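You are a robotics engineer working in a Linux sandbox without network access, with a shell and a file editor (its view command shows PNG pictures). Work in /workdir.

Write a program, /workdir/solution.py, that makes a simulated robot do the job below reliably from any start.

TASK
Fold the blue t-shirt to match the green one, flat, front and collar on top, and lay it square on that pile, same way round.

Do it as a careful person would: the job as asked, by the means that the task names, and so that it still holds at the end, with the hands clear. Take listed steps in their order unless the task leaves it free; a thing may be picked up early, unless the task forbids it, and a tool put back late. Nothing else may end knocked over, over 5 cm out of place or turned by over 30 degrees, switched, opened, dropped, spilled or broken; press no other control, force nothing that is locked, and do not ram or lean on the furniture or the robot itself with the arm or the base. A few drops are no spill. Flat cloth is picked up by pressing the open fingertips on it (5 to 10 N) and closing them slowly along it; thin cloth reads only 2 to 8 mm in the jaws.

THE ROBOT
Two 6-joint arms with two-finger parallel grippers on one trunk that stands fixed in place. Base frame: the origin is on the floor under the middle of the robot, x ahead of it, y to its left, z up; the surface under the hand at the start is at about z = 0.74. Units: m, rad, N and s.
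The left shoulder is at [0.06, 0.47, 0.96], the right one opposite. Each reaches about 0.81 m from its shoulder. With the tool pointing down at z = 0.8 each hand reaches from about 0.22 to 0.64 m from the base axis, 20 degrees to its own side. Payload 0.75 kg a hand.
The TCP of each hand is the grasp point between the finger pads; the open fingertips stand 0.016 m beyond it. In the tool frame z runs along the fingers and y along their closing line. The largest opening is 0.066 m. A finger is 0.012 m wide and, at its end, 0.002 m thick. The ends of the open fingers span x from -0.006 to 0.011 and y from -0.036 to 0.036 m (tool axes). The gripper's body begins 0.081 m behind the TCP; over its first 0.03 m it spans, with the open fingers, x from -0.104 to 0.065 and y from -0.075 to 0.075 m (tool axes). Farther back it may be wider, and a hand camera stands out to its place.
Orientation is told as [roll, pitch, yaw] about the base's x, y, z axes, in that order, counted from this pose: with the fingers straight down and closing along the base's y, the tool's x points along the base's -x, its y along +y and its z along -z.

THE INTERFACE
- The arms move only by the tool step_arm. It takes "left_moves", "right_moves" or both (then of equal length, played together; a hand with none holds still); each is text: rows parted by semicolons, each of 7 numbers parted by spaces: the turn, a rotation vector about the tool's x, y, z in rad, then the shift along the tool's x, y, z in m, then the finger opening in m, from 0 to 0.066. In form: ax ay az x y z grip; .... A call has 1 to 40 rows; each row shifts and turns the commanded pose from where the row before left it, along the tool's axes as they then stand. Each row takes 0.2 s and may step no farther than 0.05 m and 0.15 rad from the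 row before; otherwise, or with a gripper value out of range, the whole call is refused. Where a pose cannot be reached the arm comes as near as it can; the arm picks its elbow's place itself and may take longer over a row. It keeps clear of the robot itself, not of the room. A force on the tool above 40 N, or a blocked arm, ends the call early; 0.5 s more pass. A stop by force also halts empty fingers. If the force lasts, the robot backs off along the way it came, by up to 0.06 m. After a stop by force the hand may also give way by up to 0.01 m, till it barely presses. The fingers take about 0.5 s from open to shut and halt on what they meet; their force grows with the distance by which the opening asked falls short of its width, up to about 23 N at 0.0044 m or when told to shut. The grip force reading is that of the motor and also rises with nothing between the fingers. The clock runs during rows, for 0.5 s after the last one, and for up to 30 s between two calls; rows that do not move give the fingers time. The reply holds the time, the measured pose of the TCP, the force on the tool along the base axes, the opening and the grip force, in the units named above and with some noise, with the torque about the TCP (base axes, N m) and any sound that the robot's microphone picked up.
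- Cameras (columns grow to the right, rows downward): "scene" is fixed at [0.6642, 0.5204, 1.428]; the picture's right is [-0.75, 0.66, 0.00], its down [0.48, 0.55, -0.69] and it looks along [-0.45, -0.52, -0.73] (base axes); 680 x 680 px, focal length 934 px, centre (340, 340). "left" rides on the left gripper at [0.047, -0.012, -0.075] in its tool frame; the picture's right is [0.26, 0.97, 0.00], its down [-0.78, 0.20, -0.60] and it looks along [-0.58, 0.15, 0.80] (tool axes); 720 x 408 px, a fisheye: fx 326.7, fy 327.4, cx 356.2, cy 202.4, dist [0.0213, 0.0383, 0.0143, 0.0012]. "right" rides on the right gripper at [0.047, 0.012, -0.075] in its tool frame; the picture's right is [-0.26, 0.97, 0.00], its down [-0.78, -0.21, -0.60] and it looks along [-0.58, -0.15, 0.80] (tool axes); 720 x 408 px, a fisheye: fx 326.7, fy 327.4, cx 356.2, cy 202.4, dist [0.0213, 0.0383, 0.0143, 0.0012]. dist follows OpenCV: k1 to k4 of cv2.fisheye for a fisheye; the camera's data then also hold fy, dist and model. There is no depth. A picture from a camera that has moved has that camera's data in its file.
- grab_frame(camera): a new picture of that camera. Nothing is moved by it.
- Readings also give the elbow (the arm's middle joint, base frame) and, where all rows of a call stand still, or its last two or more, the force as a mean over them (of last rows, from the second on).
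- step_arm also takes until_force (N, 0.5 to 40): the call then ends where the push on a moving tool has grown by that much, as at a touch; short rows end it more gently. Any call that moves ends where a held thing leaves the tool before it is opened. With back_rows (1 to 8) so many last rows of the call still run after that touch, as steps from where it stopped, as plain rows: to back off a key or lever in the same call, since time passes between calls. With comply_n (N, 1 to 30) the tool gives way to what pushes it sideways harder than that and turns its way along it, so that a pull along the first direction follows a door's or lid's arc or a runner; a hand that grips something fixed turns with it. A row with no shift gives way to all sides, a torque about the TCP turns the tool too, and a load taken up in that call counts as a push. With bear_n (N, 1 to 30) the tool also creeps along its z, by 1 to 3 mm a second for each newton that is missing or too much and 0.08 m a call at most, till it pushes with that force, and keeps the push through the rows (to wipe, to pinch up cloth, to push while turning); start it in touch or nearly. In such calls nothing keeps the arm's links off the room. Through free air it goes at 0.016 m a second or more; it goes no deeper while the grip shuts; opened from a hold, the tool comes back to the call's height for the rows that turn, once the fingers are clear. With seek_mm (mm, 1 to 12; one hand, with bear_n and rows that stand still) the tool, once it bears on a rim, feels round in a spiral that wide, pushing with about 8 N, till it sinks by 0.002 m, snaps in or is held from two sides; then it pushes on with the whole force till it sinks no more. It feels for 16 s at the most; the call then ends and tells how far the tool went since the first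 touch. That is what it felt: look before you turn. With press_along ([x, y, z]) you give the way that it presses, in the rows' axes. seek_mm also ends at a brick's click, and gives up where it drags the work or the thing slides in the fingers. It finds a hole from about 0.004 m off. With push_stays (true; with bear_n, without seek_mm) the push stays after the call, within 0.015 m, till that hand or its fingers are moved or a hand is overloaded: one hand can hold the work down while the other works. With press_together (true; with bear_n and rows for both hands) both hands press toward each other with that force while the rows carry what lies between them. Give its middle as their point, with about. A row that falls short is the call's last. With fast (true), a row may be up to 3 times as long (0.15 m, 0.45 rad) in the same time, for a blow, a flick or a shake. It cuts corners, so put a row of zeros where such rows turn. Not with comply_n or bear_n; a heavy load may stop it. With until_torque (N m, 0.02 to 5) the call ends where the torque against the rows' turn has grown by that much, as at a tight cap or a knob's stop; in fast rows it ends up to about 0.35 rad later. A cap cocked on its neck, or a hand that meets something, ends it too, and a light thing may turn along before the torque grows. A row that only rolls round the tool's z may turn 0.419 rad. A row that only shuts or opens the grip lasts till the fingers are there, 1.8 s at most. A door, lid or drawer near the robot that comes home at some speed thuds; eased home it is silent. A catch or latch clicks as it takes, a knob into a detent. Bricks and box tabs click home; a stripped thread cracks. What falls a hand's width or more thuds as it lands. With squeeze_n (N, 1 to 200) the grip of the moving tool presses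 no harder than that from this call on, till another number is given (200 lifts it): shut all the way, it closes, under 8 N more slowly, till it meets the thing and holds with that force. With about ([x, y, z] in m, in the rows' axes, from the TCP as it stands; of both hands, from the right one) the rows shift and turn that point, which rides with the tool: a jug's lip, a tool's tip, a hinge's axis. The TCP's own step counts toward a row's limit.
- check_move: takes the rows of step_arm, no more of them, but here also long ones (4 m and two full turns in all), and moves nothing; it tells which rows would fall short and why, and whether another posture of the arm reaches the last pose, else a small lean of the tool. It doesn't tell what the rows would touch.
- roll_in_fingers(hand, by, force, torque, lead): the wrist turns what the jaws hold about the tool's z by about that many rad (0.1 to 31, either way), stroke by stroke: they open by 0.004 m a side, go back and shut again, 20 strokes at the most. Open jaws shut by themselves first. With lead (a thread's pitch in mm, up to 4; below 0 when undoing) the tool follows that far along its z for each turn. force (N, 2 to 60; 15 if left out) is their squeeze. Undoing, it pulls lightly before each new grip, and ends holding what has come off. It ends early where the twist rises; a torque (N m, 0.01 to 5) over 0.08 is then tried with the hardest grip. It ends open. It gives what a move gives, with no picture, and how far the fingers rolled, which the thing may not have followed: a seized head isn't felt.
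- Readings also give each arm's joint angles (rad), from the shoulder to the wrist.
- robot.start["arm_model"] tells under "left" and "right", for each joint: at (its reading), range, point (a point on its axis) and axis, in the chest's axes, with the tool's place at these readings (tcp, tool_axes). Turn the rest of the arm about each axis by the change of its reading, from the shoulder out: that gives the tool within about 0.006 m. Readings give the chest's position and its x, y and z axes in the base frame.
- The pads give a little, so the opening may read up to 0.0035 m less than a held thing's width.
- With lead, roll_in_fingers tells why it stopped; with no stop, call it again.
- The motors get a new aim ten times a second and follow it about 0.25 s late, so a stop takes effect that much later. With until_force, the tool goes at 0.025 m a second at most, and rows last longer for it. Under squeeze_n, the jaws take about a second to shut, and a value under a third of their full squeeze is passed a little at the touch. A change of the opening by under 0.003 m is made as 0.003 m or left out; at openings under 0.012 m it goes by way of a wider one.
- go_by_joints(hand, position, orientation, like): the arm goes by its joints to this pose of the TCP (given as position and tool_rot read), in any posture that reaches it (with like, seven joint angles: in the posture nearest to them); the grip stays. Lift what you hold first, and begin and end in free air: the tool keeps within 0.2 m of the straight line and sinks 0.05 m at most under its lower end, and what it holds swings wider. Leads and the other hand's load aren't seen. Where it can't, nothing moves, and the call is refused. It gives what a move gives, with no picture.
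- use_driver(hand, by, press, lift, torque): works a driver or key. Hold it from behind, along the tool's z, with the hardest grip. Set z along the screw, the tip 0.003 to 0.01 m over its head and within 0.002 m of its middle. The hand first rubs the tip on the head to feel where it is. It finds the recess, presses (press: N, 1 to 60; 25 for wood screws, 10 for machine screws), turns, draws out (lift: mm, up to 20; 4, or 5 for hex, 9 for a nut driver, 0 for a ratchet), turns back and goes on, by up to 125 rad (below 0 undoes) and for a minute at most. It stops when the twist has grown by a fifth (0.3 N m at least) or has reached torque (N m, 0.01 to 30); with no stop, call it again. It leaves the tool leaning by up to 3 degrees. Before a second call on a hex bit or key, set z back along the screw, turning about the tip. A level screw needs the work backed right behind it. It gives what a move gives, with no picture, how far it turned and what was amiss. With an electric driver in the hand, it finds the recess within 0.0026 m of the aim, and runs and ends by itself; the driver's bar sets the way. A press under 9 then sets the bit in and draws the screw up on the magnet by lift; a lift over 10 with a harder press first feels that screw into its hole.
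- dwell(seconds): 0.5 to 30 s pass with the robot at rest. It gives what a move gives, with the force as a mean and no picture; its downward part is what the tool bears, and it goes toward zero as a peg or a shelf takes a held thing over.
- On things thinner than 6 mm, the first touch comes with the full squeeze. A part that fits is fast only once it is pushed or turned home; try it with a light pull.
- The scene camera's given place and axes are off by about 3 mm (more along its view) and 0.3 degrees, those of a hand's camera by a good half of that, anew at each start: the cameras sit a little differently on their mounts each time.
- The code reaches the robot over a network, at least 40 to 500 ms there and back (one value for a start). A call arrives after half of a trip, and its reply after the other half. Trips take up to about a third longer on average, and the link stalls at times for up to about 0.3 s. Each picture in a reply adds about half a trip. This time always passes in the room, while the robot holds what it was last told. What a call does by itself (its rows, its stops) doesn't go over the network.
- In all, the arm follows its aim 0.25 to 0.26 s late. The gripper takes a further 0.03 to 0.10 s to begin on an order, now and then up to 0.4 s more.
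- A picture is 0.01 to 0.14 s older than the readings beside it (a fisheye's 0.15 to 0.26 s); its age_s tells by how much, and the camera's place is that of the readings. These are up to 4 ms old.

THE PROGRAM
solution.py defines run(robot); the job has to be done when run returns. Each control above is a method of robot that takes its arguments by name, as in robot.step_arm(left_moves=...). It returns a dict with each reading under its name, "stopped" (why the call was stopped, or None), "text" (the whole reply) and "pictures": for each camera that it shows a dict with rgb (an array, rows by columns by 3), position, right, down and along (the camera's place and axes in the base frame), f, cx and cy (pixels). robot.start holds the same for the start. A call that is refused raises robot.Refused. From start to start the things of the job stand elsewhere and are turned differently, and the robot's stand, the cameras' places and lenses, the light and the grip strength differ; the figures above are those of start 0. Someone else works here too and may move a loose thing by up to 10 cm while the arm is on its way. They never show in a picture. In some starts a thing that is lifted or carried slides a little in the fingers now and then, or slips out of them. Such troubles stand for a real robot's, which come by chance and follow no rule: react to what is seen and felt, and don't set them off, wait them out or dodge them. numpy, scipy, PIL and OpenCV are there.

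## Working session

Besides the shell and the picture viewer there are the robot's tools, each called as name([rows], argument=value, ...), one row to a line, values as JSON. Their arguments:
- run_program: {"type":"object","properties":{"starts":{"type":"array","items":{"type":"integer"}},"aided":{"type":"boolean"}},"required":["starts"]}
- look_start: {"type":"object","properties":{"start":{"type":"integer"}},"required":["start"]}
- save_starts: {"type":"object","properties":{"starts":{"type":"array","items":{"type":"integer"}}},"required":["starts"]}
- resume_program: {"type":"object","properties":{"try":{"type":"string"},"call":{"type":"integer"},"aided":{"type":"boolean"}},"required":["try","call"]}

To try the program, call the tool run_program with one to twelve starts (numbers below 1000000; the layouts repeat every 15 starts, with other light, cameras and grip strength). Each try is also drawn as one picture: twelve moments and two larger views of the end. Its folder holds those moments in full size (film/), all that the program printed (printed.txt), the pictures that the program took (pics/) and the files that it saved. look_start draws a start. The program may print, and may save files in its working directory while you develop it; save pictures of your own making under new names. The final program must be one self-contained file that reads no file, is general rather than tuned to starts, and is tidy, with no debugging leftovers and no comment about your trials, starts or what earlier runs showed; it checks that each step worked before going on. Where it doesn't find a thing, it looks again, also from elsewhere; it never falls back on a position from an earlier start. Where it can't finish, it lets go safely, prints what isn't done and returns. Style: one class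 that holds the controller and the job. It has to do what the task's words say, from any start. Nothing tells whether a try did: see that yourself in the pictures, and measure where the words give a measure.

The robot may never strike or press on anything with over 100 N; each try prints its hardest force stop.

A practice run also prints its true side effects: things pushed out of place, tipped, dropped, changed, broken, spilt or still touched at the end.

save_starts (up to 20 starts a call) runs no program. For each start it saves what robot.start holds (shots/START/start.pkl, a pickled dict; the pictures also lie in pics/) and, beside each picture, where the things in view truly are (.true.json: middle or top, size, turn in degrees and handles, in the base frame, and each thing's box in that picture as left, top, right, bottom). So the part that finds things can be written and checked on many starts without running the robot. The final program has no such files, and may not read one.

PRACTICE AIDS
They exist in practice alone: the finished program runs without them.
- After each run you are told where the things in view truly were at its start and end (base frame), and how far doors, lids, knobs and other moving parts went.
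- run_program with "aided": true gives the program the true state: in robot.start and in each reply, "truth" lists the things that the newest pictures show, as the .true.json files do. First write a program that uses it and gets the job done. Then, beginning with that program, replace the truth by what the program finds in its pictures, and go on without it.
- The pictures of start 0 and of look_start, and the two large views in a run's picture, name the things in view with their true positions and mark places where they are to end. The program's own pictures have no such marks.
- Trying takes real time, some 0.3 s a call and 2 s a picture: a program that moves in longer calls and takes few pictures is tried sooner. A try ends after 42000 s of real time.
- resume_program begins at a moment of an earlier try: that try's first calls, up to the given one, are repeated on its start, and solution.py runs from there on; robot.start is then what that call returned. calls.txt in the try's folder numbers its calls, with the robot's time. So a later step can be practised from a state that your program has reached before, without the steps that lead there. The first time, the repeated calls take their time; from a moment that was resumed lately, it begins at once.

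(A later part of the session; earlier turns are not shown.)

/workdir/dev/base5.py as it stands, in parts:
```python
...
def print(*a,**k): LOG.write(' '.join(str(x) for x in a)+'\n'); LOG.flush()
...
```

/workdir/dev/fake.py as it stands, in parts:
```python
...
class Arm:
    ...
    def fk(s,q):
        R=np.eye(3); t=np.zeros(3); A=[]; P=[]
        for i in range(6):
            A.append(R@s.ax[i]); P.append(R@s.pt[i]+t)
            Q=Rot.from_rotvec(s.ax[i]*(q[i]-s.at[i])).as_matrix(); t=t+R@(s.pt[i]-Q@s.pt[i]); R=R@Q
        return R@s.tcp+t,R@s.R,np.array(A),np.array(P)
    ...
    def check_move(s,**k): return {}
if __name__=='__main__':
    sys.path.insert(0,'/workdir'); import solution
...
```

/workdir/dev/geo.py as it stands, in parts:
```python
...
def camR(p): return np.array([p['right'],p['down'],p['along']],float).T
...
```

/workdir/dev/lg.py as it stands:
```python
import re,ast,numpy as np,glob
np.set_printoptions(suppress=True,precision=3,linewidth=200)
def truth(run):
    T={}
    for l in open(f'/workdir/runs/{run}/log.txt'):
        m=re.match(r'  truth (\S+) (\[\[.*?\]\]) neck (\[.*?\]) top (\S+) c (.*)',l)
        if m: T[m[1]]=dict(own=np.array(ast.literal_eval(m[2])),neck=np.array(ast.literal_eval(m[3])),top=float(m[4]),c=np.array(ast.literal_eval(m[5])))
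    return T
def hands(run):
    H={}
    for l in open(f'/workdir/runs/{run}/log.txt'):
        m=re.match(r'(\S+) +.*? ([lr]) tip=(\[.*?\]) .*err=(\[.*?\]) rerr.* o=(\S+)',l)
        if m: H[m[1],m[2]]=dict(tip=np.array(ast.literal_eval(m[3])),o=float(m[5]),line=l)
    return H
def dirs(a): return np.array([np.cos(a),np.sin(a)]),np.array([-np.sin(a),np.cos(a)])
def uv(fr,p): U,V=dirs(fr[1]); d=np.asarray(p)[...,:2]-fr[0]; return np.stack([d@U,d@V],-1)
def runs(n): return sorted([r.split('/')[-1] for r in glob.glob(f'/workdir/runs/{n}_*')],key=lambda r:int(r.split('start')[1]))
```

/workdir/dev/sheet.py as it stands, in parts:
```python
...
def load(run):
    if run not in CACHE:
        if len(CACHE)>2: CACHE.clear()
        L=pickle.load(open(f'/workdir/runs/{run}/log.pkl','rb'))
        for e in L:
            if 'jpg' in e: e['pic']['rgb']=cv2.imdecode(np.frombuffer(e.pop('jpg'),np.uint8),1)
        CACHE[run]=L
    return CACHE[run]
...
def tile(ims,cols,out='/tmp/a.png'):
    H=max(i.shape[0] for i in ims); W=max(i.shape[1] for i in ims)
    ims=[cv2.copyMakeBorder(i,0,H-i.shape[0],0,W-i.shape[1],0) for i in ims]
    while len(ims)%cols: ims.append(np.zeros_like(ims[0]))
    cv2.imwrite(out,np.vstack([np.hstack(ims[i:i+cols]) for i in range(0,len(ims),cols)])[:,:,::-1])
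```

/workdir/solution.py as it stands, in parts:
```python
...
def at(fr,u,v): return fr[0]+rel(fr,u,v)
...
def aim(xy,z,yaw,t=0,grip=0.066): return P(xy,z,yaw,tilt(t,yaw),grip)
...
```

View /tmp/a.png

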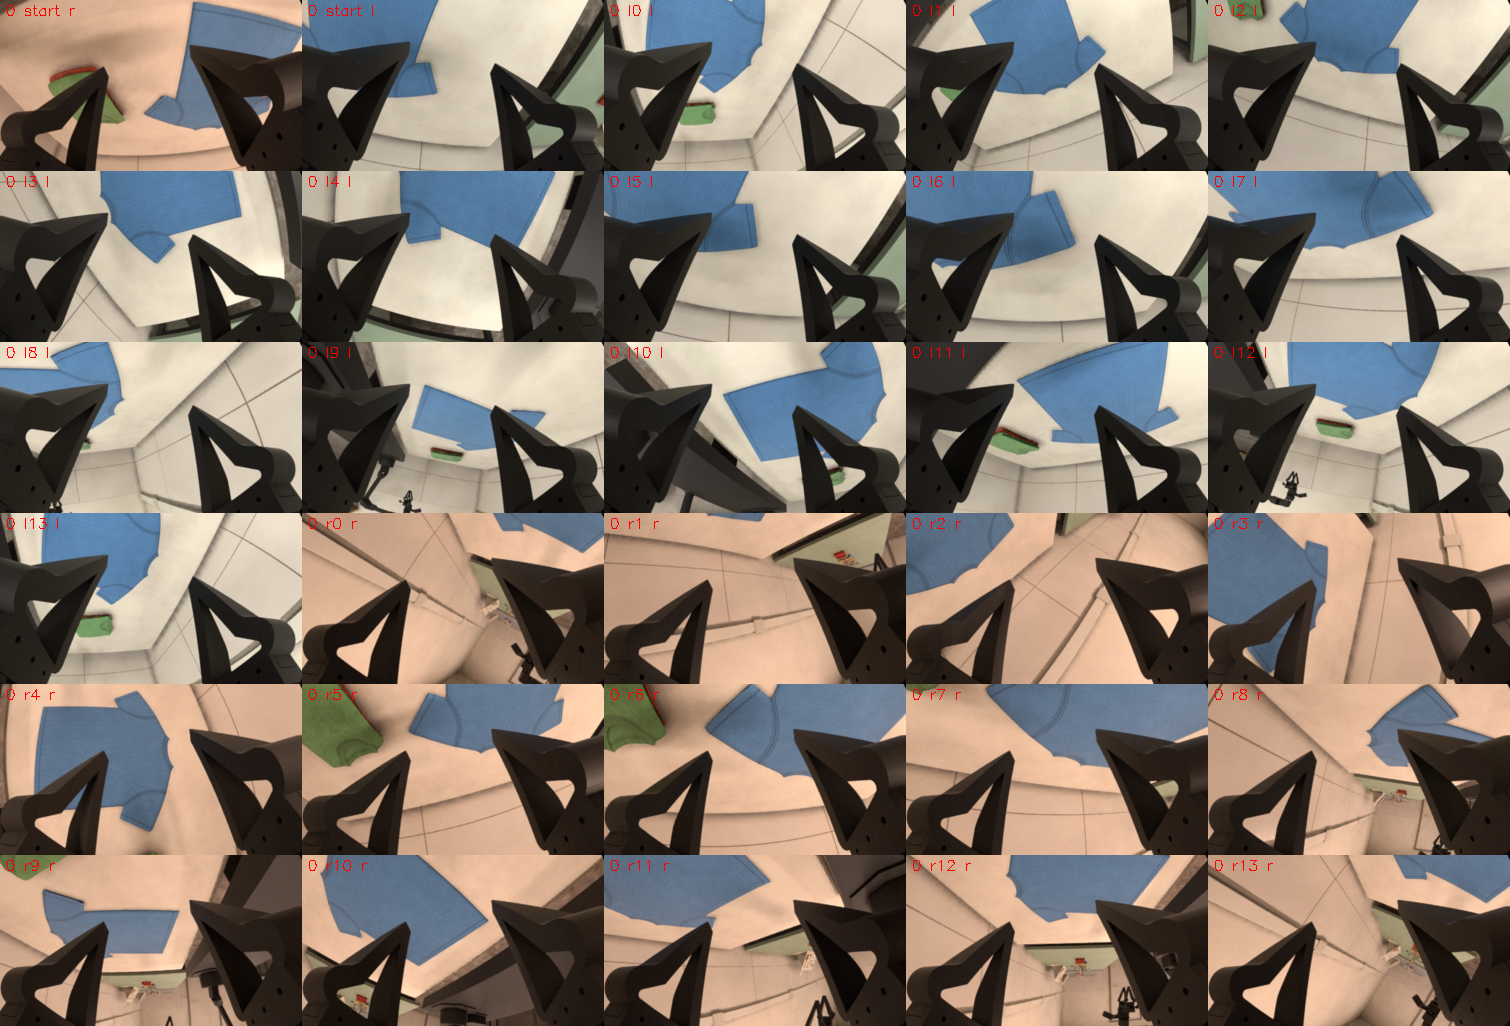

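```bash
cd /workdir/runs; for d in 010_*; do echo "== $d"; grep -E "^bring|grasps|^Rshut|^Lshut|^hem end|^work" $d/log.txt | cut -c1-150; done; cd ../dev; python3 - <<'E'
from lg import *
for r in runs('010'):
    T=truth(r); H=hands(r)
    if ('Hpull','l') in H and 'Hpull' in T:
        m=(H['Hpull','l']['tip']+H['Hpull','r']['tip'])/2; m0=(H['Hshut','l']['tip']+H['Hshut','r']['tip'])/2
        print(r,'mid',m,'neck dist before',np.linalg.norm((T['Hhover']['neck']-m0)[:2]).round(3),'pull',np.linalg.norm((T['Hpull']['neck']-m)[:2]).round(3),'neck',T['Hpull']['neck'],T['Hdown']['neck'],T['Hlook']['neck'], 'hem',T['Hlook']['own'][:2].mean(0))
E
```

```text
== 010_start0
R grasps {'right': ([0.585, -0.089], [11.0, 20.0, 4.0]), 'left': ([0.28, 0.049], [-54.0, 0.0, -0.0])}
Rshut    c=14 t=17.0 w=779 r tip=[0.595, -0.059, 0.742] rot=[11, 25, 8] err=[2, 7, 13] rerr=[0, 1, 1] F=[-0.53, 0.56, 7.59] o=0.0035 
Rshut    c=14 t=17.0 w=779 l tip=[0.29, 0.055, 0.741] rot=[-54, 1, 0] err=[8, -1, 12] rerr=[0, 1, 0] F=[0.19, 2.92, 14.58] o=0.003 
L grasps {'left': ([0.649, 0.19], [-26.0, 16.0, -8.0]), 'right': ([0.322, 0.168], [39.0, 25.0, 20.0])}
Lshut    c=33 t=36.6 w=1701 l tip=[0.65, 0.188, 0.746] rot=[-26, 17, -9] err=[5, -4, 17] rerr=[0, 1, -1] F=[-8.29, 3.07, 9.83] o=0.002 
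Lshut    c=33 t=36.6 w=1701 r tip=[0.323, 0.169, 0.742] rot=[39, 26, 23] err=[3, 4, 13] rerr=[0, 1, 1] F=[-0.73, 0.19, 6.16] o=0.0 
work (array([ 0.44323498, -0.19184969]), np.float64(0.2617993877991494)) packet 0.44 0.08
== 010_start1
R grasps {'right': ([0.675, -0.113], [27.0, 34.0, 17.0]), 'left': ([0.347, -0.093], [-33.0, 10.0, -7.0])}
Rshut    c=14 t=19.5 w=748 r tip=[0.681, -0.104, 0.748] rot=[27, 36, 19] err=[5, 10, 19] rerr=[0, 1, 2] F=[-1.49, 0.12, 9.21] o=0.0022 
Rshut    c=14 t=19.5 w=748 l tip=[0.353, -0.109, 0.748] rot=[-33, 14, -12] err=[9, -5, 19] rerr=[0, 1, -1] F=[-0.09, 2.24, 10.97] o=0.0 
L grasps {'left': ([0.604, 0.212], [-18.0, 6.0, -2.0]), 'right': ([0.284, 0.143], [42.0, 13.0, 12.0])}
Lshut    c=44 t=56.1 w=2472 l tip=[0.618, 0.202, 0.742] rot=[-17, 8, -3] err=[4, -3, 13] rerr=[1, 0, -1] F=[-5.44, 2.33, 11.37] o=0.0025 
Lshut    c=44 t=56.1 w=2472 r tip=[0.297, 0.142, 0.745] rot=[43, 15, 15] err=[5, 5, 16] rerr=[0, 1, 1] F=[0.42, -0.2, 7.82] o=0.0025 
hem end 0.2179264756029351
work (array([ 0.47854219, -0.12174352]), np.float64(0.08726646259971647)) packet 0.37 0.16337010994283213
== 010_start10
bring [2.00000000e-02 2.77555756e-17]
R grasps {'right': ([0.491, -0.094], [-2.0, 0.0, -0.0]), 'left': ([0.208, 0.092], [-42.0, -21.0, 19.0])}
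Rshut    c=25 t=23.3 w=722 r tip=[0.494, -0.088, 0.743] rot=[-2, 1, 1] err=[1, 5, 14] rerr=[0, 1, 1] F=[-6.18, -5.05, 7.86] o=0.0026 
Rshut    c=25 t=23.3 w=722 l tip=[0.221, 0.095, 0.742] rot=[-42, -21, 18] err=[5, -3, 13] rerr=[0, 0, 0] F=[-0.33, 6.67, 25.71] o=0.0032 
L grasps {'left': ([0.617, 0.223], [-20.0, 8.0, -3.0]), 'right': ([0.294, 0.166], [45.0, 18.0, 18.0])}
Lshut    c=44 t=43.5 w=1684 l tip=[0.616, 0.213, 0.742] rot=[-20, 8, -4] err=[6, -10, 13] rerr=[0, 1, -1] F=[-2.92, 0.32, 17.8] o=0.0027 
Lshut    c=44 t=43.5 w=1684 r tip=[0.316, 0.169, 0.748] rot=[45, 21, 23] err=[6, 7, 19] rerr=[0, 1, 2] F=[0.09, -1.2, 9.12] o=0.0024 
hem end 0.23300337879731475
work (array([ 0.39637882, -0.21348222]), np.float64(0.17453292519943295)) packet 0.37 0.08645699965405053
== 010_start12
R grasps {'right': ([0.626, -0.125], [20.0, 21.0, 8.0]), 'left': ([0.298, -0.067], [-40.0, 0.0, -0.0])}
Rshut    c=14 t=14.6 w=253 r tip=[0.623, -0.128, 0.741] rot=[20, 21, 9] err=[2, 7, 12] rerr=[0, 1, 1] F=[-1.24, -0.11, 6.45] o=0.0021 
Rshut    c=14 t=14.6 w=253 l tip=[0.313, -0.058, 0.742] rot=[-39, 1, -1] err=[7, -3, 13] rerr=[0, 1, -1] F=[-1.4, 4.28, 9.75] o=0.0029 
L grasps {'left': ([0.629, 0.21], [-22.0, 11.0, -4.0]), 'right': ([0.305, 0.163], [43.0, 19.0, 18.0])}
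Lshut    c=33 t=37.9 w=1381 l tip=[0.633, 0.209, 0.743] rot=[-22, 12, -5] err=[5, -6, 14] rerr=[0, 1, -1] F=[-8.54, 3.11, 8.94] o=0.0019 
Lshut    c=33 t=37.9 w=1381 r tip=[0.317, 0.14, 0.74] rot=[44, 20, 19] err=[3, 3, 11] rerr=[0, 1, 1] F=[-0.3, -1.89, 4.9] o=0.0029 
hem end 0.22113308695050138
work (array([ 0.43072481, -0.20046004]), np.float64(0.2617993877991494)) packet 0.37 0.09889731501714515
== 010_start13
R grasps {'right': ([0.539, -0.047], [18.0, 15.0, 5.0]), 'left': ([0.224, 0.086], [-42.0, -10.0, 9.0])}
Rshut    c=14 t=16.5 w=293 r tip=[0.539, -0.047, 0.744] rot=[18, 16, 6] err=[1, 6, 15] rerr=[0, 0, 1] F=[-6.71, -5.4, 7.77] o=0.003 
Rshut    c=14 t=16.5 w=293 l tip=[0.236, 0.086, 0.742] rot=[-42, -9, 9] err=[10, -1, 13] rerr=[0, 1, 0] F=[0.34, 3.66, 20.34] o=0.0028 
L grasps {'left': ([0.625, 0.214], [-21.0, 9.0, -4.0]), 'right': ([0.301, 0.165], [44.0, 19.0, 18.0])}
Lshut    c=33 t=51.3 w=2097 l tip=[0.627, 0.209, 0.744] rot=[-21, 10, -4] err=[4, -2, 15] rerr=[0, 1, 0] F=[-5.93, 2.47, 9.11] o=0.0022 
Lshut    c=33 t=51.3 w=2097 r tip=[0.316, 0.152, 0.746] rot=[44, 20, 19] err=[3, 3, 17] rerr=[0, 1, 1] F=[-1.08, -4.63, 8.15] o=0.0034 
work (array([ 0.39591913, -0.21904606]), np.float64(0.2181661564992912)) packet 0.44 0.08
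== 010_start14
bring [6.00000000e-02 2.77555756e-17]
R grasps {'right': ([0.596, -0.187], [17.0, 6.0, 2.0]), 'left': ([0.276, -0.109], [-43.0, 6.0, -6.0])}
Rshut    c=25 t=30.1 w=1004 r tip=[0.603, -0.179, 0.743] rot=[17, 7, 3] err=[4, 8, 14] rerr=[0, 1, 2] F=[3.25, 2.87, 10.98] o=0.0029 
Rshut    c=25 t=30.1 w=1004 l tip=[0.29, -0.113, 0.743] rot=[-44, 8, -8] err=[6, -3, 14] rerr=[0, 1, -1] F=[-2.57, 8.23, 8.96] o=0.0043 
L grasps {'left': ([0.627, 0.218], [-21.0, 9.0, -4.0]), 'right': ([0.303, 0.169], [44.0, 20.0, 19.0])}
Lshut    c=44 t=52.8 w=1919 l tip=[0.632, 0.212, 0.744] rot=[-21, 10, -5] err=[3, -5, 15] rerr=[0, 1, -1] F=[-5.26, 1.75, 8.92] o=0.0026 
Lshut    c=44 t=52.8 w=1919 r tip=[0.316, 0.166, 0.746] rot=[44, 22, 22] err=[6, 5, 17] rerr=[0, 1, 1] F=[-0.94, -3.1, 6.78] o=0.0029 
work (array([ 0.39635678, -0.22164786]), np.float64(0.20943951023931956)) packet 0.44 0.08
== 010_start3
R grasps {'right': ([0.518, -0.071], [11.0, 8.0, 2.0]), 'left': ([0.199, 0.045], [-39.0, -23.0, 19.0])}
Rshut    c=14 t=12.3 w=69 r tip=[0.516, -0.071, 0.805] rot=[11, 8, 3] err=[-2, 6, 76] rerr=[0, 0, 1] F=[0.16, 0.27, 0.98] o=0.0 
Rshut    c=14 t=12.3 w=69 l tip=[0.206, 0.047, 0.83] rot=[-38, -22, 19] err=[0, 0, 0] rerr=[0, 0, 0] F=[0.78, -0.94, 1.74] o=0.0 
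== 010_start5
bring [0.1  0.04]
R grasps {'right': ([0.604, -0.278], [11.0, 0.0, 0.0]), 'left': ([0.295, -0.17], [-49.0, 17.0, -20.0])}
Rshut    c=25 t=32.2 w=1059 r tip=[0.606, -0.273, 0.743] rot=[11, 1, 1] err=[5, 5, 14] rerr=[0, 1, 1] F=[-2.68, -0.35, 11.04] o=0.0029 
Rshut    c=25 t=32.2 w=1059 l tip=[0.307, -0.178, 0.747] rot=[-49, 20, -25] err=[7, -6, 18] rerr=[0, 1, -1] F=[-1.34, 7.02, 8.34] o=0.0 
L grasps {'left': ([0.595, 0.173], [-15.0, 8.0, -2.0]), 'right': ([0.275, 0.083], [45.0, 1.0, 1.0])}
Lshut    c=55 t=69.9 w=2479 l tip=[0.606, 0.162, 0.747] rot=[-15, 9, -6] err=[3, -11, 18] rerr=[0, 0, -3] F=[-6.61, 3.57, 1.25] o=0.0 
Lshut    c=55 t=69.9 w=2479 r tip=[0.289, 0.067, 0.743] rot=[46, 3, 2] err=[8, -4, 14] rerr=[1, 1, 1] F=[-0.77, -2.16, 9.32] o=0.0035 
hem end 0.23073260830100978
work (array([ 0.39850937, -0.21853877]), np.float64(0.2181661564992912)) packet 0.37 0.08510473932675526
== 010_start6
R grasps {'right': ([0.552, -0.117], [17.0, 6.0, 2.0]), 'left': ([0.222, -0.036], [-38.0, -11.0, 9.0])}
Rshut    c=14 t=20.7 w=277 r tip=[0.551, -0.114, 0.742] rot=[17, 6, 3] err=[2, 7, 13] rerr=[0, 1, 1] F=[-3.18, -1.74, 7.4] o=0.0032 
Rshut    c=14 t=20.7 w=277 l tip=[0.222, -0.04, 0.742] rot=[-38, -12, 8] err=[5, -3, 13] rerr=[0, 1, -1] F=[-1.05, 5.01, 11.18] o=0.0028 
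L grasps {'left': ([0.598, 0.215], [-17.0, 4.0, -1.0]), 'right': ([0.278, 0.142], [48.0, 11.0, 12.0])}
Lshut    c=33 t=52.0 w=1672 l tip=[0.599, 0.206, 0.742] rot=[-17, 4, -2] err=[2, -7, 13] rerr=[0, 0, -1] F=[-5.91, 2.8, 8.53] o=0.0028 
Lshut    c=33 t=52.0 w=1672 r tip=[0.29, 0.138, 0.743] rot=[48, 12, 14] err=[5, 5, 14] rerr=[0, 1, 1] F=[0.08, -0.78, 8.71] o=0.0032 
work (array([ 0.40188185, -0.21480945]), np.float64(0.2181661564992912)) packet 0.44 0.08
== 010_start7
bring [0.04 0.04]
R grasps {'right': ([0.553, -0.156], [12.0, 0.0, 0.0]), 'left': ([0.235, -0.046], [-43.0, -6.0, 5.0])}
Rshut    c=25 t=24.8 w=584 r tip=[0.557, -0.147, 0.742] rot=[12, 1, 1] err=[2, 6, 13] rerr=[0, 1, 1] F=[-1.41, -0.46, 8.81] o=0.0022 
Rshut    c=25 t=24.8 w=584 l tip=[0.237, -0.061, 0.742] rot=[-44, -5, 5] err=[2, -5, 13] rerr=[0, 0, -1] F=[-4.18, 10.43, 11.44] o=0.0022 
L grasps {'left': ([0.633, 0.223], [-22.0, 11.0, -5.0]), 'right': ([0.308, 0.18], [43.0, 25.0, 23.0])}
Lshut    c=44 t=45.5 w=1486 l tip=[0.63, 0.209, 0.746] rot=[-22, 12, -5] err=[4, -6, 17] rerr=[0, 1, -1] F=[-5.94, 1.6, 10.43] o=0.0019 
Lshut    c=44 t=45.5 w=1486 r tip=[0.325, 0.184, 0.75] rot=[43, 27, 27] err=[10, 7, 21] rerr=[0, 1, 2] F=[1.08, 0.78, 11.18] o=0.0026 
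hem end 0.2218476673294143
work (array([ 0.39966978, -0.21581469]), np.float64(0.2181661564992912)) packet 0.37 0.08757156027658819
== 010_start8
R grasps {'right': ([0.64, -0.044], [34.0, 31.0, 21.0]), 'left': ([0.308, 0.018], [-41.0, 0.0, -0.0])}
Rshut    c=14 t=14.4 w=341 r tip=[0.642, -0.037, 0.75] rot=[34, 35, 25] err=[5, 9, 21] rerr=[0, 1, 2] F=[2.52, 2.38, 9.67] o=0.0031 
Rshut    c=14 t=14.4 w=341 l tip=[0.317, 0.02, 0.742] rot=[-41, 1, -1] err=[7, -4, 13] rerr=[0, 1, -1] F=[-0.18, 2.28, 14.03] o=0.0024 
L grasps {'left': ([0.637, 0.203], [-24.0, 13.0, -6.0]), 'right': ([0.311, 0.169], [41.0, 23.0, 20.0])}
Lshut    c=33 t=36.3 w=1437 l tip=[0.632, 0.197, 0.744] rot=[-24, 14, -7] err=[5, -6, 15] rerr=[0, 1, -1] F=[-7.77, 3.0, 9.77] o=0.0024 
Lshut    c=33 t=36.3 w=1437 r tip=[0.32, 0.166, 0.747] rot=[41, 24, 22] err=[5, 5, 18] rerr=[0, 1, 1] F=[-0.68, -3.98, 7.93] o=0.0027 
work (array([ 0.39749129, -0.22002737]), np.float64(0.2181661564992912)) packet 0.44 0.08
== 010_start9
R grasps {'right': ([0.615, -0.074], [20.0, 26.0, 10.0]), 'left': ([0.293, 0.015], [-45.0, 0.0, -0.0])}
Rshut    c=14 t=13.0 w=327 r tip=[0.616, -0.07, 0.746] rot=[20, 27, 11] err=[4, 7, 17] rerr=[0, 1, 1] F=[-2.16, -0.53, 8.24] o=0.002 
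Rshut    c=14 t=13.0 w=327 l tip=[0.305, 0.025, 0.746] rot=[-45, 1, -1] err=[8, -5, 17] rerr=[0, 1, -1] F=[-1.69, 5.32, 17.74] o=0.0025 
L grasps {'left': ([0.64, 0.205], [-25.0, 14.0, -7.0]), 'right': ([0.313, 0.179], [40.0, 28.0, 23.0])}
Lshut    c=33 t=33.1 w=1365 l tip=[0.632, 0.205, 0.743] rot=[-26, 15, -7] err=[5, -3, 14] rerr=[0, 1, -1] F=[1.26, -0.57, 7.12] o=0.0014 
Lshut    c=33 t=33.1 w=1365 r tip=[0.332, 0.171, 0.747] rot=[40, 29, 24] err=[5, 5, 18] rerr=[0, 1, 1] F=[-1.54, -5.95, 8.13] o=0.0028 
work (array([ 0.39538325, -0.21942668]), np.float64(0.2181661564992912)) packet 0.44 0.08
010_start1 mid [0.253 0.003 0.907] neck dist before 0.399 pull 0.316 neck [0.569 0.017 0.742] [0.571 0.019 0.742] [0.571 0.019 0.742] hem [ 0.55  -0.007  0.752]
010_start5 mid [ 0.233 -0.007  0.902] neck dist before 0.422 pull 0.332 neck [ 0.564 -0.001  0.742] [ 0.565 -0.001  0.742] [ 0.565 -0.001  0.742] hem [ 0.505 -0.028  0.754]
010_start7 mid [ 0.254 -0.008  0.907] neck dist before 0.398 pull 0.321 neck [0.571 0.037 0.742] [0.581 0.033 0.742] [0.581 0.033 0.742] hem [0.554 0.055 0.752]
010_start10 mid [ 0.246 -0.012  0.901] neck dist before 0.4 pull 0.332 neck [0.578 0.011 0.742] [0.582 0.009 0.742] [0.582 0.009 0.742] hem [0.552 0.037 0.76 ]
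010_start12 mid [0.234 0.004 0.904] neck dist before 0.415 pull 0.321 neck [0.554 0.019 0.742] [0.561 0.018 0.742] [0.562 0.018 0.742] hem [0.546 0.009 0.75 ]
```

```bash
cd /workdir/runs; grep -h -A1 "SHORT" 010_*/log.txt | grep -v SHORT | grep -v "^--" | cut -c1-420 | sort | uniq -c | sort -rn | head -14; python3 - <<'E'
import sys; sys.path.insert(0,'../dev')
from sheet import *
L=load('011_start0'); print(L[5]['last']['text']); print(L[5]['read']['text'][:600]); print(L[5]['read']['truth'])
E
```

```text
      2     ['stops so far: 2, the hardest at 54 N', 'stopped in row 6 (right hand): the force on the tool passed its limit at 45 N (the readings are from after the stop); the commanded pose is now the measured one']
      2     ['stops so far: 1, the hardest at 54 N', 'stopped in row 1 (right hand): the force on the tool passed its limit at 54 N (the readings are from after the stop); the commanded pose is now the measured one']
      2     ['stops so far: 1', 'stopped in row 12 (right hand): the arm was blocked (hand on the other arm); the commanded pose is now the measured one']
      2     ['right hand out of reach, approached as far as the arm can: row 10 (row 10: the arm would meet the other arm; short by 0.011 m and 0.087 rad)', 'stops so far: 1, the hardest at 40 N', 'stopped in row 11 (left hand): the force on the tool passed its limit at 40 N (the readings are from after the stop) (hand on the other arm); the commanded pose is now the measured one']
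      2     ['left hand out of reach, approached as far as the arm can: row 5 (row 5: the arm would meet the other arm; short by 0.005 m and 0.07 rad)', 'right hand out of reach, approached as far as the arm can: row 5 (row 5: the arm would meet the other arm; short by 0.011 m and 0.07 rad)', 'stops so far: 2, the hardest at 40 N', 'stopped in row 6 (left hand): the arm was blocked (hand on the other arm); the commanded pose
      2     ['left hand out of reach, approached as far as the arm can: row 4 (row 4: the arm would meet the other arm; short by 0.006 m and 0.087 rad)', 'right hand out of reach, approached as far as the arm can: row 4 (row 4: the arm would meet the other arm; short by 0.01 m and 0.052 rad)', 'stops so far: 3, the hardest at 40 N']
      2     ['left hand out of reach, approached as far as the arm can: row 1 (row 1: the arm would meet the other arm; short by 0.017 m and 0.0 rad)', 'right hand out of reach, approached as far as the arm can: row 1 (row 1: the arm would meet the other arm; short by 0.011 m and 0.0 rad)', 'stops so far: 2, the hardest at 40 N']
      2     ['left hand out of reach, approached as far as the arm can: row 1 (row 1: the arm would meet the other arm; short by 0.014 m and 0.122 rad)', 'right hand out of reach, approached as far as the arm can: row 1 (row 1: the arm would meet the other arm; short by 0.003 m and 0.052 rad)']
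      2     ['left hand out of reach, approached as far as the arm can: row 1 (row 1: the arm would meet the other arm; short by 0.01 m and 0.07 rad)', 'right hand out of reach, approached as far as the arm can: row 1 (row 1: the arm would meet the other arm; short by 0.01 m and 0.052 rad)', 'stops so far: 4, the hardest at 40 N', 'stopped in row 1 (left hand): the arm was blocked (hand on the other arm); the commanded pose 
      2     ['left hand out of reach, approached as far as the arm can: row 1 (row 1: the arm would meet the other arm; short by 0.008 m and 0.07 rad)', 'right hand out of reach, approached as far as the arm can: row 1 (row 1: the arm would meet the other arm; short by 0.01 m and 0.052 rad)', 'stops so far: 3, the hardest at 40 N', 'stopped in row 1 (left hand): the arm was blocked (hand on the other arm); the commanded pose
      2     ['left hand out of reach, approached as far as the arm can: row 1 (row 1: the arm would meet the other arm; short by 0.007 m and 0.07 rad)', 'right hand out of reach, approached as far as the arm can: row 1 (row 1: the arm would meet the other arm; short by 0.021 m and 0.105 rad)', 'stops so far: 2, the hardest at 40 N']
      2     ['left hand out of reach, approached as far as the arm can: row 1 (row 1: the arm would meet the other arm; short by 0.007 m and 0.0 rad)', 'right hand out of reach, approached as far as the arm can: row 1 (row 1: the arm would meet the other arm; short by 0.026 m and 0.0 rad)']
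      1     ['right hand out of reach, approached as far as the arm can: row 8 (row 8: the arm is stretched; short by 0.026 m and 0.0 rad)']
      1     ['right hand out of reach, approached as far as the arm can: row 4 (row 4: the arm would meet the other arm; short by 0.004 m and 0.017 rad)', 'stops so far: 2, the hardest at 40 N']
time_s: 9.2
left_position: [0.4601, 0.2235, 1.138]
left_tool_rot: [-0.136, -0.054, 0.002]
left_ft_force: [-3.5, 3.2, -2.7]
left_ft_torque: [0.07, 0.05, 0.03]
left_opening: 0.066
left_grasp_force: 0.1
left_joint angles: [0.513, 0.408, 0.0, 0.737, 0.096, 1.881, 0.545]
left_elbow: [0.2121, 0.3849, 1.212]
right_position: [0.3003, -0.4216, 1.0646]
right_tool_rot: [0.014, 0.01, -0.002]
right_ft_force: [2.0, 1.4, 0.4]
right_ft_torque: [0.03, -0.13, 0.0]
right_opening: 0.066
right_grasp_force: 0.1
right_joint angles: [0.185, -0.372, 0.0, 1.932, 0.016, 1.59, 0.185]
right_elbow: [0.0071, -0.48, 1.2609]
left joints allow a turn about the tool's z of: [3.491, -2.443]
chest position: [-0.0, -0.0, 0.96]
chest axes: [[1.0, 0.0, 0.0], [0.0, 1.0, 0.0], [0.0, 0.0, 1.0]]
taken
[{'name': 'blue t-shirt', 'centre': [0.522, 0.172, 0.742], 'corners': [[0.675, 0.403, 0.743], [0.319, 0.372, 0.742], [0.268, 0.043, 0.742], [0.596, -0.095, 0.743]], 'top_z': 0.748, 'own_corners': [[0.268, 0.043, 0.742], [0.319, 0.372, 0.742], [0.675, 0.403, 0.743], [0.596, -0.095, 0.743]], 'lies_open': 1.0, 'neck': [0.722, 0.141, 0.742]}, {'name': 'folded green t-shirt', 'centre': [0.499, -0.256, 0.771], 'size': [0.189, 0.229, 0.021], 'yaw': -83.0, 'tilt': 0, 'foot_top_z': [0.761, 0.782]}, {'name': 'folded red t-shirt', 'centre': [0.501, -0.26, 0.75], 'size': [0.189, 0.229, 0.021], 'yaw': -85.0, 'tilt': 0, 'foot_top_z': [0.738, 0.762]}]
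```

```bash
cd /workdir/dev; cat > main.py <<'E'
"""Fold the blue t-shirt like the green one and lay it square on the pile.

The shirt lies flat, back up, with its hem toward the robot. Both hands fold
its sides in and its hem up to the collar, turn the packet half round on the
table, lift it by the fold and lay it down front up. As the pile lies out of
the left hand's reach, it is slid nearer for this and slid back afterwards.

A frame is [x, y, angle] on the table. In a shirt's frame u runs from the hem
to the collar and v to the left. A shape is a shirt's frame followed, for the
left and the right side, by the u and |v| of the near corner and the |v| of the
crease at the shoulder, or by three NaN where that side lies open.
A pose is [x, y, z, yaw, lean x, lean y, opening] of the fingertips.
"""
import cv2
import numpy as np
from scipy.optimize import least_squares
from scipy.spatial.transform import Rotation

rad = np.radians
KEEP = np.nan

# The robot
SIDE = {"left": 1, "right": -1}
SHOULDER = {hand: np.array([0.06, 0.47 * s, 0.96]) for hand, s in SIDE.items()}
UPPER_ARM, FOREARM, HAND, FINGERTIP, OPEN = 0.3058, 0.300, 0.216, 0.016, 0.066
POINTING_DOWN = np.diag([-1.0, 1.0, -1.0])
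GRIPPER_HULL = np.array(
    [(x, y, -0.097) for x in (-0.012, 0.012) for y in (-0.075, 0.075)]
    + [(x, y, z) for x in (-0.104, 0.065) for y in (-0.012, 0.012) for z in (-0.097, -0.127)])
TRUNK_FRONT = 0.185
JOINT_ERROR = rad([1.0, 0.7, 0.7, 3.0, 2.0, 4.0])
SAG = 0.018
FREE = 0.047

# The table and the shirts
TABLE, PILE_TOP = 0.740, 0.782
HIDDEN, OTHER, BLUE, GREEN = range(4)
PATTERN = np.array([(0.0, 0.1665), (0.262, 0.1665), (0.247, 0.207), (0.340, 0.259), (0.402, 0.150),
                    (0.437, 0.068), (0.450, 0.054), (0.439, 0.028), (0.436, 0.0)])
HEM_CORNER, CUFF_CORNER = PATTERN[0], PATTERN[3]
LENGTH, SHOULDER_U = 0.450, 0.425
LIES_OPEN = [np.nan] * 3
FOLDED = [0.221, 0.0945, 0.0945]

V = dict(hem_crease=0.080, shoulder_crease=0.097, arc=0.9, hem_bite=0.042, hem_lean=35, roll=1.5, back=0.02,
         hem_gap=0.055, bite=0.027, inset=0.026, p0=25, pe=15, taut=0.6, op=0.05, cm=0.025, end=0.0, u0=0.005)


def unit(vector):
    return np.asarray(vector, float) / np.linalg.norm(vector)


def wrap(angle):
    return (angle + np.pi) % (2 * np.pi) - np.pi


def heading(angle):
    return np.array([np.cos(angle), np.sin(angle)])


def bearing(vector):
    return np.arctan2(vector[1], vector[0])


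def turned(points, angle):
    c, s = heading(angle)
    return np.asarray(points, float) @ np.array([[c, s], [-s, c]])


def place(frame, points):
    """Points given in a frame, on the table."""
    return frame[:2] + turned(points, frame[2])


def local(frame, points):
    """Points on the table, in a frame."""
    return turned(points - frame[:2], -frame[2])


def outline(shape):
    """The polygon of a shape on the table."""
    halves = []
    for side, (near, near_v, far_v) in zip((1, -1), shape[3:].reshape(2, 3)):
        half = PATTERN
        if not np.isnan(near):
            shoulder = np.interp(far_v, PATTERN[[5, 4], 1], PATTERN[[5, 4], 0])
            half = np.vstack([(near, near_v), (shoulder, far_v), PATTERN[5:]])
        halves.append(half * [1, side])
    return place(shape, np.vstack([halves[0], halves[1][-2::-1]]))


def near_corners(shape):
    """The left and the right corner at the end away from the collar."""
    return outline(shape)[[0, -1]]


def box(shape):
    """The frame in the middle of a folded shape, and its length and width."""
    left, right = shape[3:].reshape(2, 3)
    near = near_corners(shape).mean(0)
    angle = bearing(place(shape, (SHOULDER_U, (left[2] - right[2]) / 2)) - near)
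    length = (place(shape, (LENGTH, 0)) - near) @ heading(angle)
    size = np.array([length, (left[1:].sum() + right[1:].sum()) / 2])
    return np.r_[near + length / 2 * heading(angle), angle], size


def carried(shape, start, end):
    """A shape after the motion that takes one frame to another."""
    return np.r_[place(end, local(start, shape[:2])), shape[2] + end[2] - start[2], shape[3:]]


def distances(polygon, points):
    """Signed distances of points from a polygon's edge."""
    edges = np.roll(polygon, -1, 0) - polygon
    gaps = points[:, None] - polygon
    along = np.clip((gaps * edges).sum(-1) / (edges * edges).sum(-1), 0, 1)
    gaps = gaps - along[..., None] * edges
    lengths = np.hypot(gaps[..., 0], gaps[..., 1])
    rows, nearest = np.arange(len(points)), lengths.argmin(1)
    gaps, edges = gaps[rows, nearest], edges[nearest]
    return lengths[rows, nearest] * np.sign(gaps[:, 1] * edges[:, 0] - gaps[:, 0] * edges[:, 1])


def robust_fit(residuals, count):
    """Parameters, in units of their spread, that make most residuals (in m) small."""
    x = np.zeros(count)
    for scale, loss in ((0.02, "soft_l1"), (0.008, "cauchy"), (0.003, "cauchy")):
        x = least_squares(lambda y: np.r_[residuals(y), 0.008 * y], x, loss=loss, f_scale=scale, max_nfev=12).x
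    return x


def pose(xy=(KEEP, KEEP), z=KEEP, yaw=KEEP, lean=(KEEP, KEEP), grip=KEEP):
    """A pose; what is left out stays as it is."""
    return np.array([xy[0], xy[1], z, yaw, lean[0], lean[1], grip], float)


def leaning(degrees, toward):
    return rad(degrees) * heading(toward)


def tilted(xy, z, yaw, degrees=0.0, grip=KEEP):
    return pose(xy, z, yaw, leaning(degrees, yaw), grip)


def facing(hand, xy, z, angle, tilt=33.0, pitch=0.0, grip=KEEP):
    """A pose that faces the other hand and closes along the angle, toward which it is pitched."""
    yaw = angle - SIDE[hand] * np.pi / 2
    return pose(xy, z, yaw, leaning(tilt, yaw) + leaning(pitch, angle), grip)


def tool_axes(p):
    turn = Rotation.from_rotvec([p[5], -p[4], 0]) * Rotation.from_rotvec([0, 0, p[3]])
    return turn.as_matrix() @ POINTING_DOWN


def pose_at(tip, axes, like):
    """The pose with this tip and these axes that has the turn and the opening of another."""
    lean = np.arccos(np.clip(-axes[2, 2], -1, 1)) * heading(bearing(axes[:2, 2]))
    upright = Rotation.from_rotvec([-lean[1], lean[0], 0]).as_matrix() @ axes
    return pose(tip, tip[2], like[3] + wrap(bearing(-upright[:, 0]) - like[3]), lean, like[6])


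def displaced(p, twist):
    return pose_at(p[:3] + twist[3:], Rotation.from_rotvec(twist[:3]).as_matrix() @ tool_axes(p), p)


def arm_links(hand, p):
    """The wrist from the shoulder, and the directions of upper arm, forearm and hand."""
    lean = np.hypot(p[..., 4], p[..., 5])[..., None] + 1e-9
    fingers = np.concatenate([p[..., 4:6] * np.sin(lean) / lean, -np.cos(lean)], -1)
    wrist = p[..., :3] - HAND * fingers - SHOULDER[hand]
    radius = np.hypot(wrist[..., 0], wrist[..., 1])[..., None]
    span = np.minimum(np.hypot(radius, wrist[..., 2:]), 0.605)
    links = []
    for sign, a, b in ((1, UPPER_ARM, FOREARM), (-1, FOREARM, UPPER_ARM)):
        rise = np.arctan2(wrist[..., 2:], radius) + sign * np.arccos((a * a + span ** 2 - b * b) / (2 * a * span))
        links.append(np.concatenate([wrist[..., :2] / radius * np.cos(rise), np.sin(rise)], -1))
    return wrist, links[0], links[1], fingers


def strain(hand, p):
    """Above zero where the arm is overstretched, at its shoulder's stop or straight at the wrist."""
    wrist, upper, fore, fingers = arm_links(hand, p)
    bend = np.arccos(np.clip((fore * fingers).sum(-1), -1, 1))
    return np.maximum.reduce([np.linalg.norm(wrist, axis=-1) - 0.586,
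                              0.1 * (rad(10) - np.arcsin(upper[..., 2])), 0.1 * (rad(18) - bend)])


def within_reach(hand, p, slack=0.0):
    """The pose, leaning outward by as much as the arm needs."""
    if strain(hand, p) <= slack:
        return p
    leans = np.array(sorted(np.arange(-30, 70, 0.5), key=abs))
    options = np.tile(p, (len(leans), 1))
    options[:, 4:6] += rad(leans)[:, None] * unit(p[:2] - SHOULDER[hand][:2])
    return options[np.argmin(np.maximum(strain(hand, options), slack))]


def joint_twists(hand, p):
    """The turn and the shift of the fingertips for each radian of each joint."""
    wrist, upper, fore, fingers = arm_links(hand, p)
    across = unit([-wrist[1], wrist[0], 0])
    axes = np.array([(0, 0, 1), across, across, fore, unit(np.cross(fore, fingers)), fingers])
    points = SHOULDER[hand] + np.array([np.zeros(3), np.zeros(3), UPPER_ARM * upper, wrist, wrist, wrist])
    return np.hstack([axes, np.cross(axes, p[:3] - points)])


def clears_trunk(p):
    hull = p[:3] + GRIPPER_HULL @ tool_axes(p).T
    return p[0] > TRUNK_FRONT + 0.045 and ((hull[:, 0] > TRUNK_FRONT) | (hull[:, 2] > 0.85)).all()


def step_row(a, b):
    """The row of step_arm that leads from one pose to another."""
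    axes_a, axes_b = tool_axes(a), tool_axes(b)
    shift = b[:3] - FINGERTIP * axes_b[:, 2] - a[:3] + FINGERTIP * axes_a[:, 2]
    return np.r_[Rotation.from_matrix(axes_a.T @ axes_b).as_rotvec(), axes_a.T @ shift, b[6]]


class ShirtFolder:
    """Drives the two arms by what the hand cameras show, and does the job with them."""

    def __init__(self, robot):
        self.robot = robot
        self.reply = robot.start
        self.joint_errors = {hand: np.zeros(6) for hand in SIDE}
        self.sent = {hand: self.read_pose(hand, pose(yaw=0.0, grip=OPEN)) for hand in SIDE}
        self.aim = dict(self.sent)
        self.rays = {}

    # Moving

    def read_pose(self, hand, like):
        axes = Rotation.from_euler("xyz", self.reply[hand + "_tool_rot"]).as_matrix() @ POINTING_DOWN
        return pose_at(np.array(self.reply[hand + "_position"]) + FINGERTIP * axes[:, 2], axes, like)

    def true_pose(self, hand):
        read = self.read_pose(hand, self.sent[hand])
        return displaced(read, self.joint_errors[hand] @ joint_twists(hand, read))

    def motor_pose(self, hand, wanted):
        """What to ask of the motors so that the fingertips truly come to a pose."""
        wanted = p = within_reach(hand, wanted)
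        for _ in range(2):
            p = displaced(wanted, -self.joint_errors[hand] @ joint_twists(hand, p))
        return within_reach(hand, p, 0.003)

    @staticmethod
    def rows_between(start, end, step):
        """The poses, by hand, of the rows that lead from one set of poses to another."""
        count = max(max(np.linalg.norm((end[h] - start[h])[:3]) / step,
                        np.linalg.norm((end[h] - start[h])[3:6]) / 0.146) for h in start)
        way = [start]
        for part in np.linspace(0, 1, int(count) + 2)[1:]:
            a = way[-1]
            b = {h: within_reach(h, start[h] + (end[h] - start[h]) * part, 0.008) for h in start}
            rows = [step_row(a[h], b[h]) for h in start]
            pieces = max(max(np.linalg.norm(r[:3]) / 0.148, np.linalg.norm(r[3:6]) / 0.049) for r in rows)
            way += [{h: a[h] + (b[h] - a[h]) * f for h in start} for f in np.linspace(0, 1, int(pieces) + 2)[1:]]
        return way[1:]

    def play(self, way):
        """Run rows to these motor poses. False if the robot did not get through them."""
        for first in range(0, len(way), 40):
            poses = [self.sent] + way[first:first + 40]
            moves = {hand + "_moves": ";".join(" ".join(f"{value:.5f}" for value in step_row(a[hand], b[hand]))
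                                               for a, b in zip(poses, poses[1:])) for hand in way[0]}
            self.reply = self.robot.step_arm(**moves)
            self.sent = {**self.sent, **poses[-1]}
            if self.reply["stopped"] or "hand out of reach" in self.reply["text"]:
                for hand in way[0]:
                    self.sent[hand] = self.read_pose(hand, self.sent[hand])
                    self.aim[hand] = self.true_pose(hand)
                return False
        return True

    def move(self, *keys, rest=0):
        """Go through keys of (poses by hand, length of a row), then stand still for some rows."""
        hands = [hand for hand in SIDE if any(hand in poses for poses, _ in keys)]
        way = [{hand: self.sent[hand] for hand in hands}]
        for poses, step in keys:
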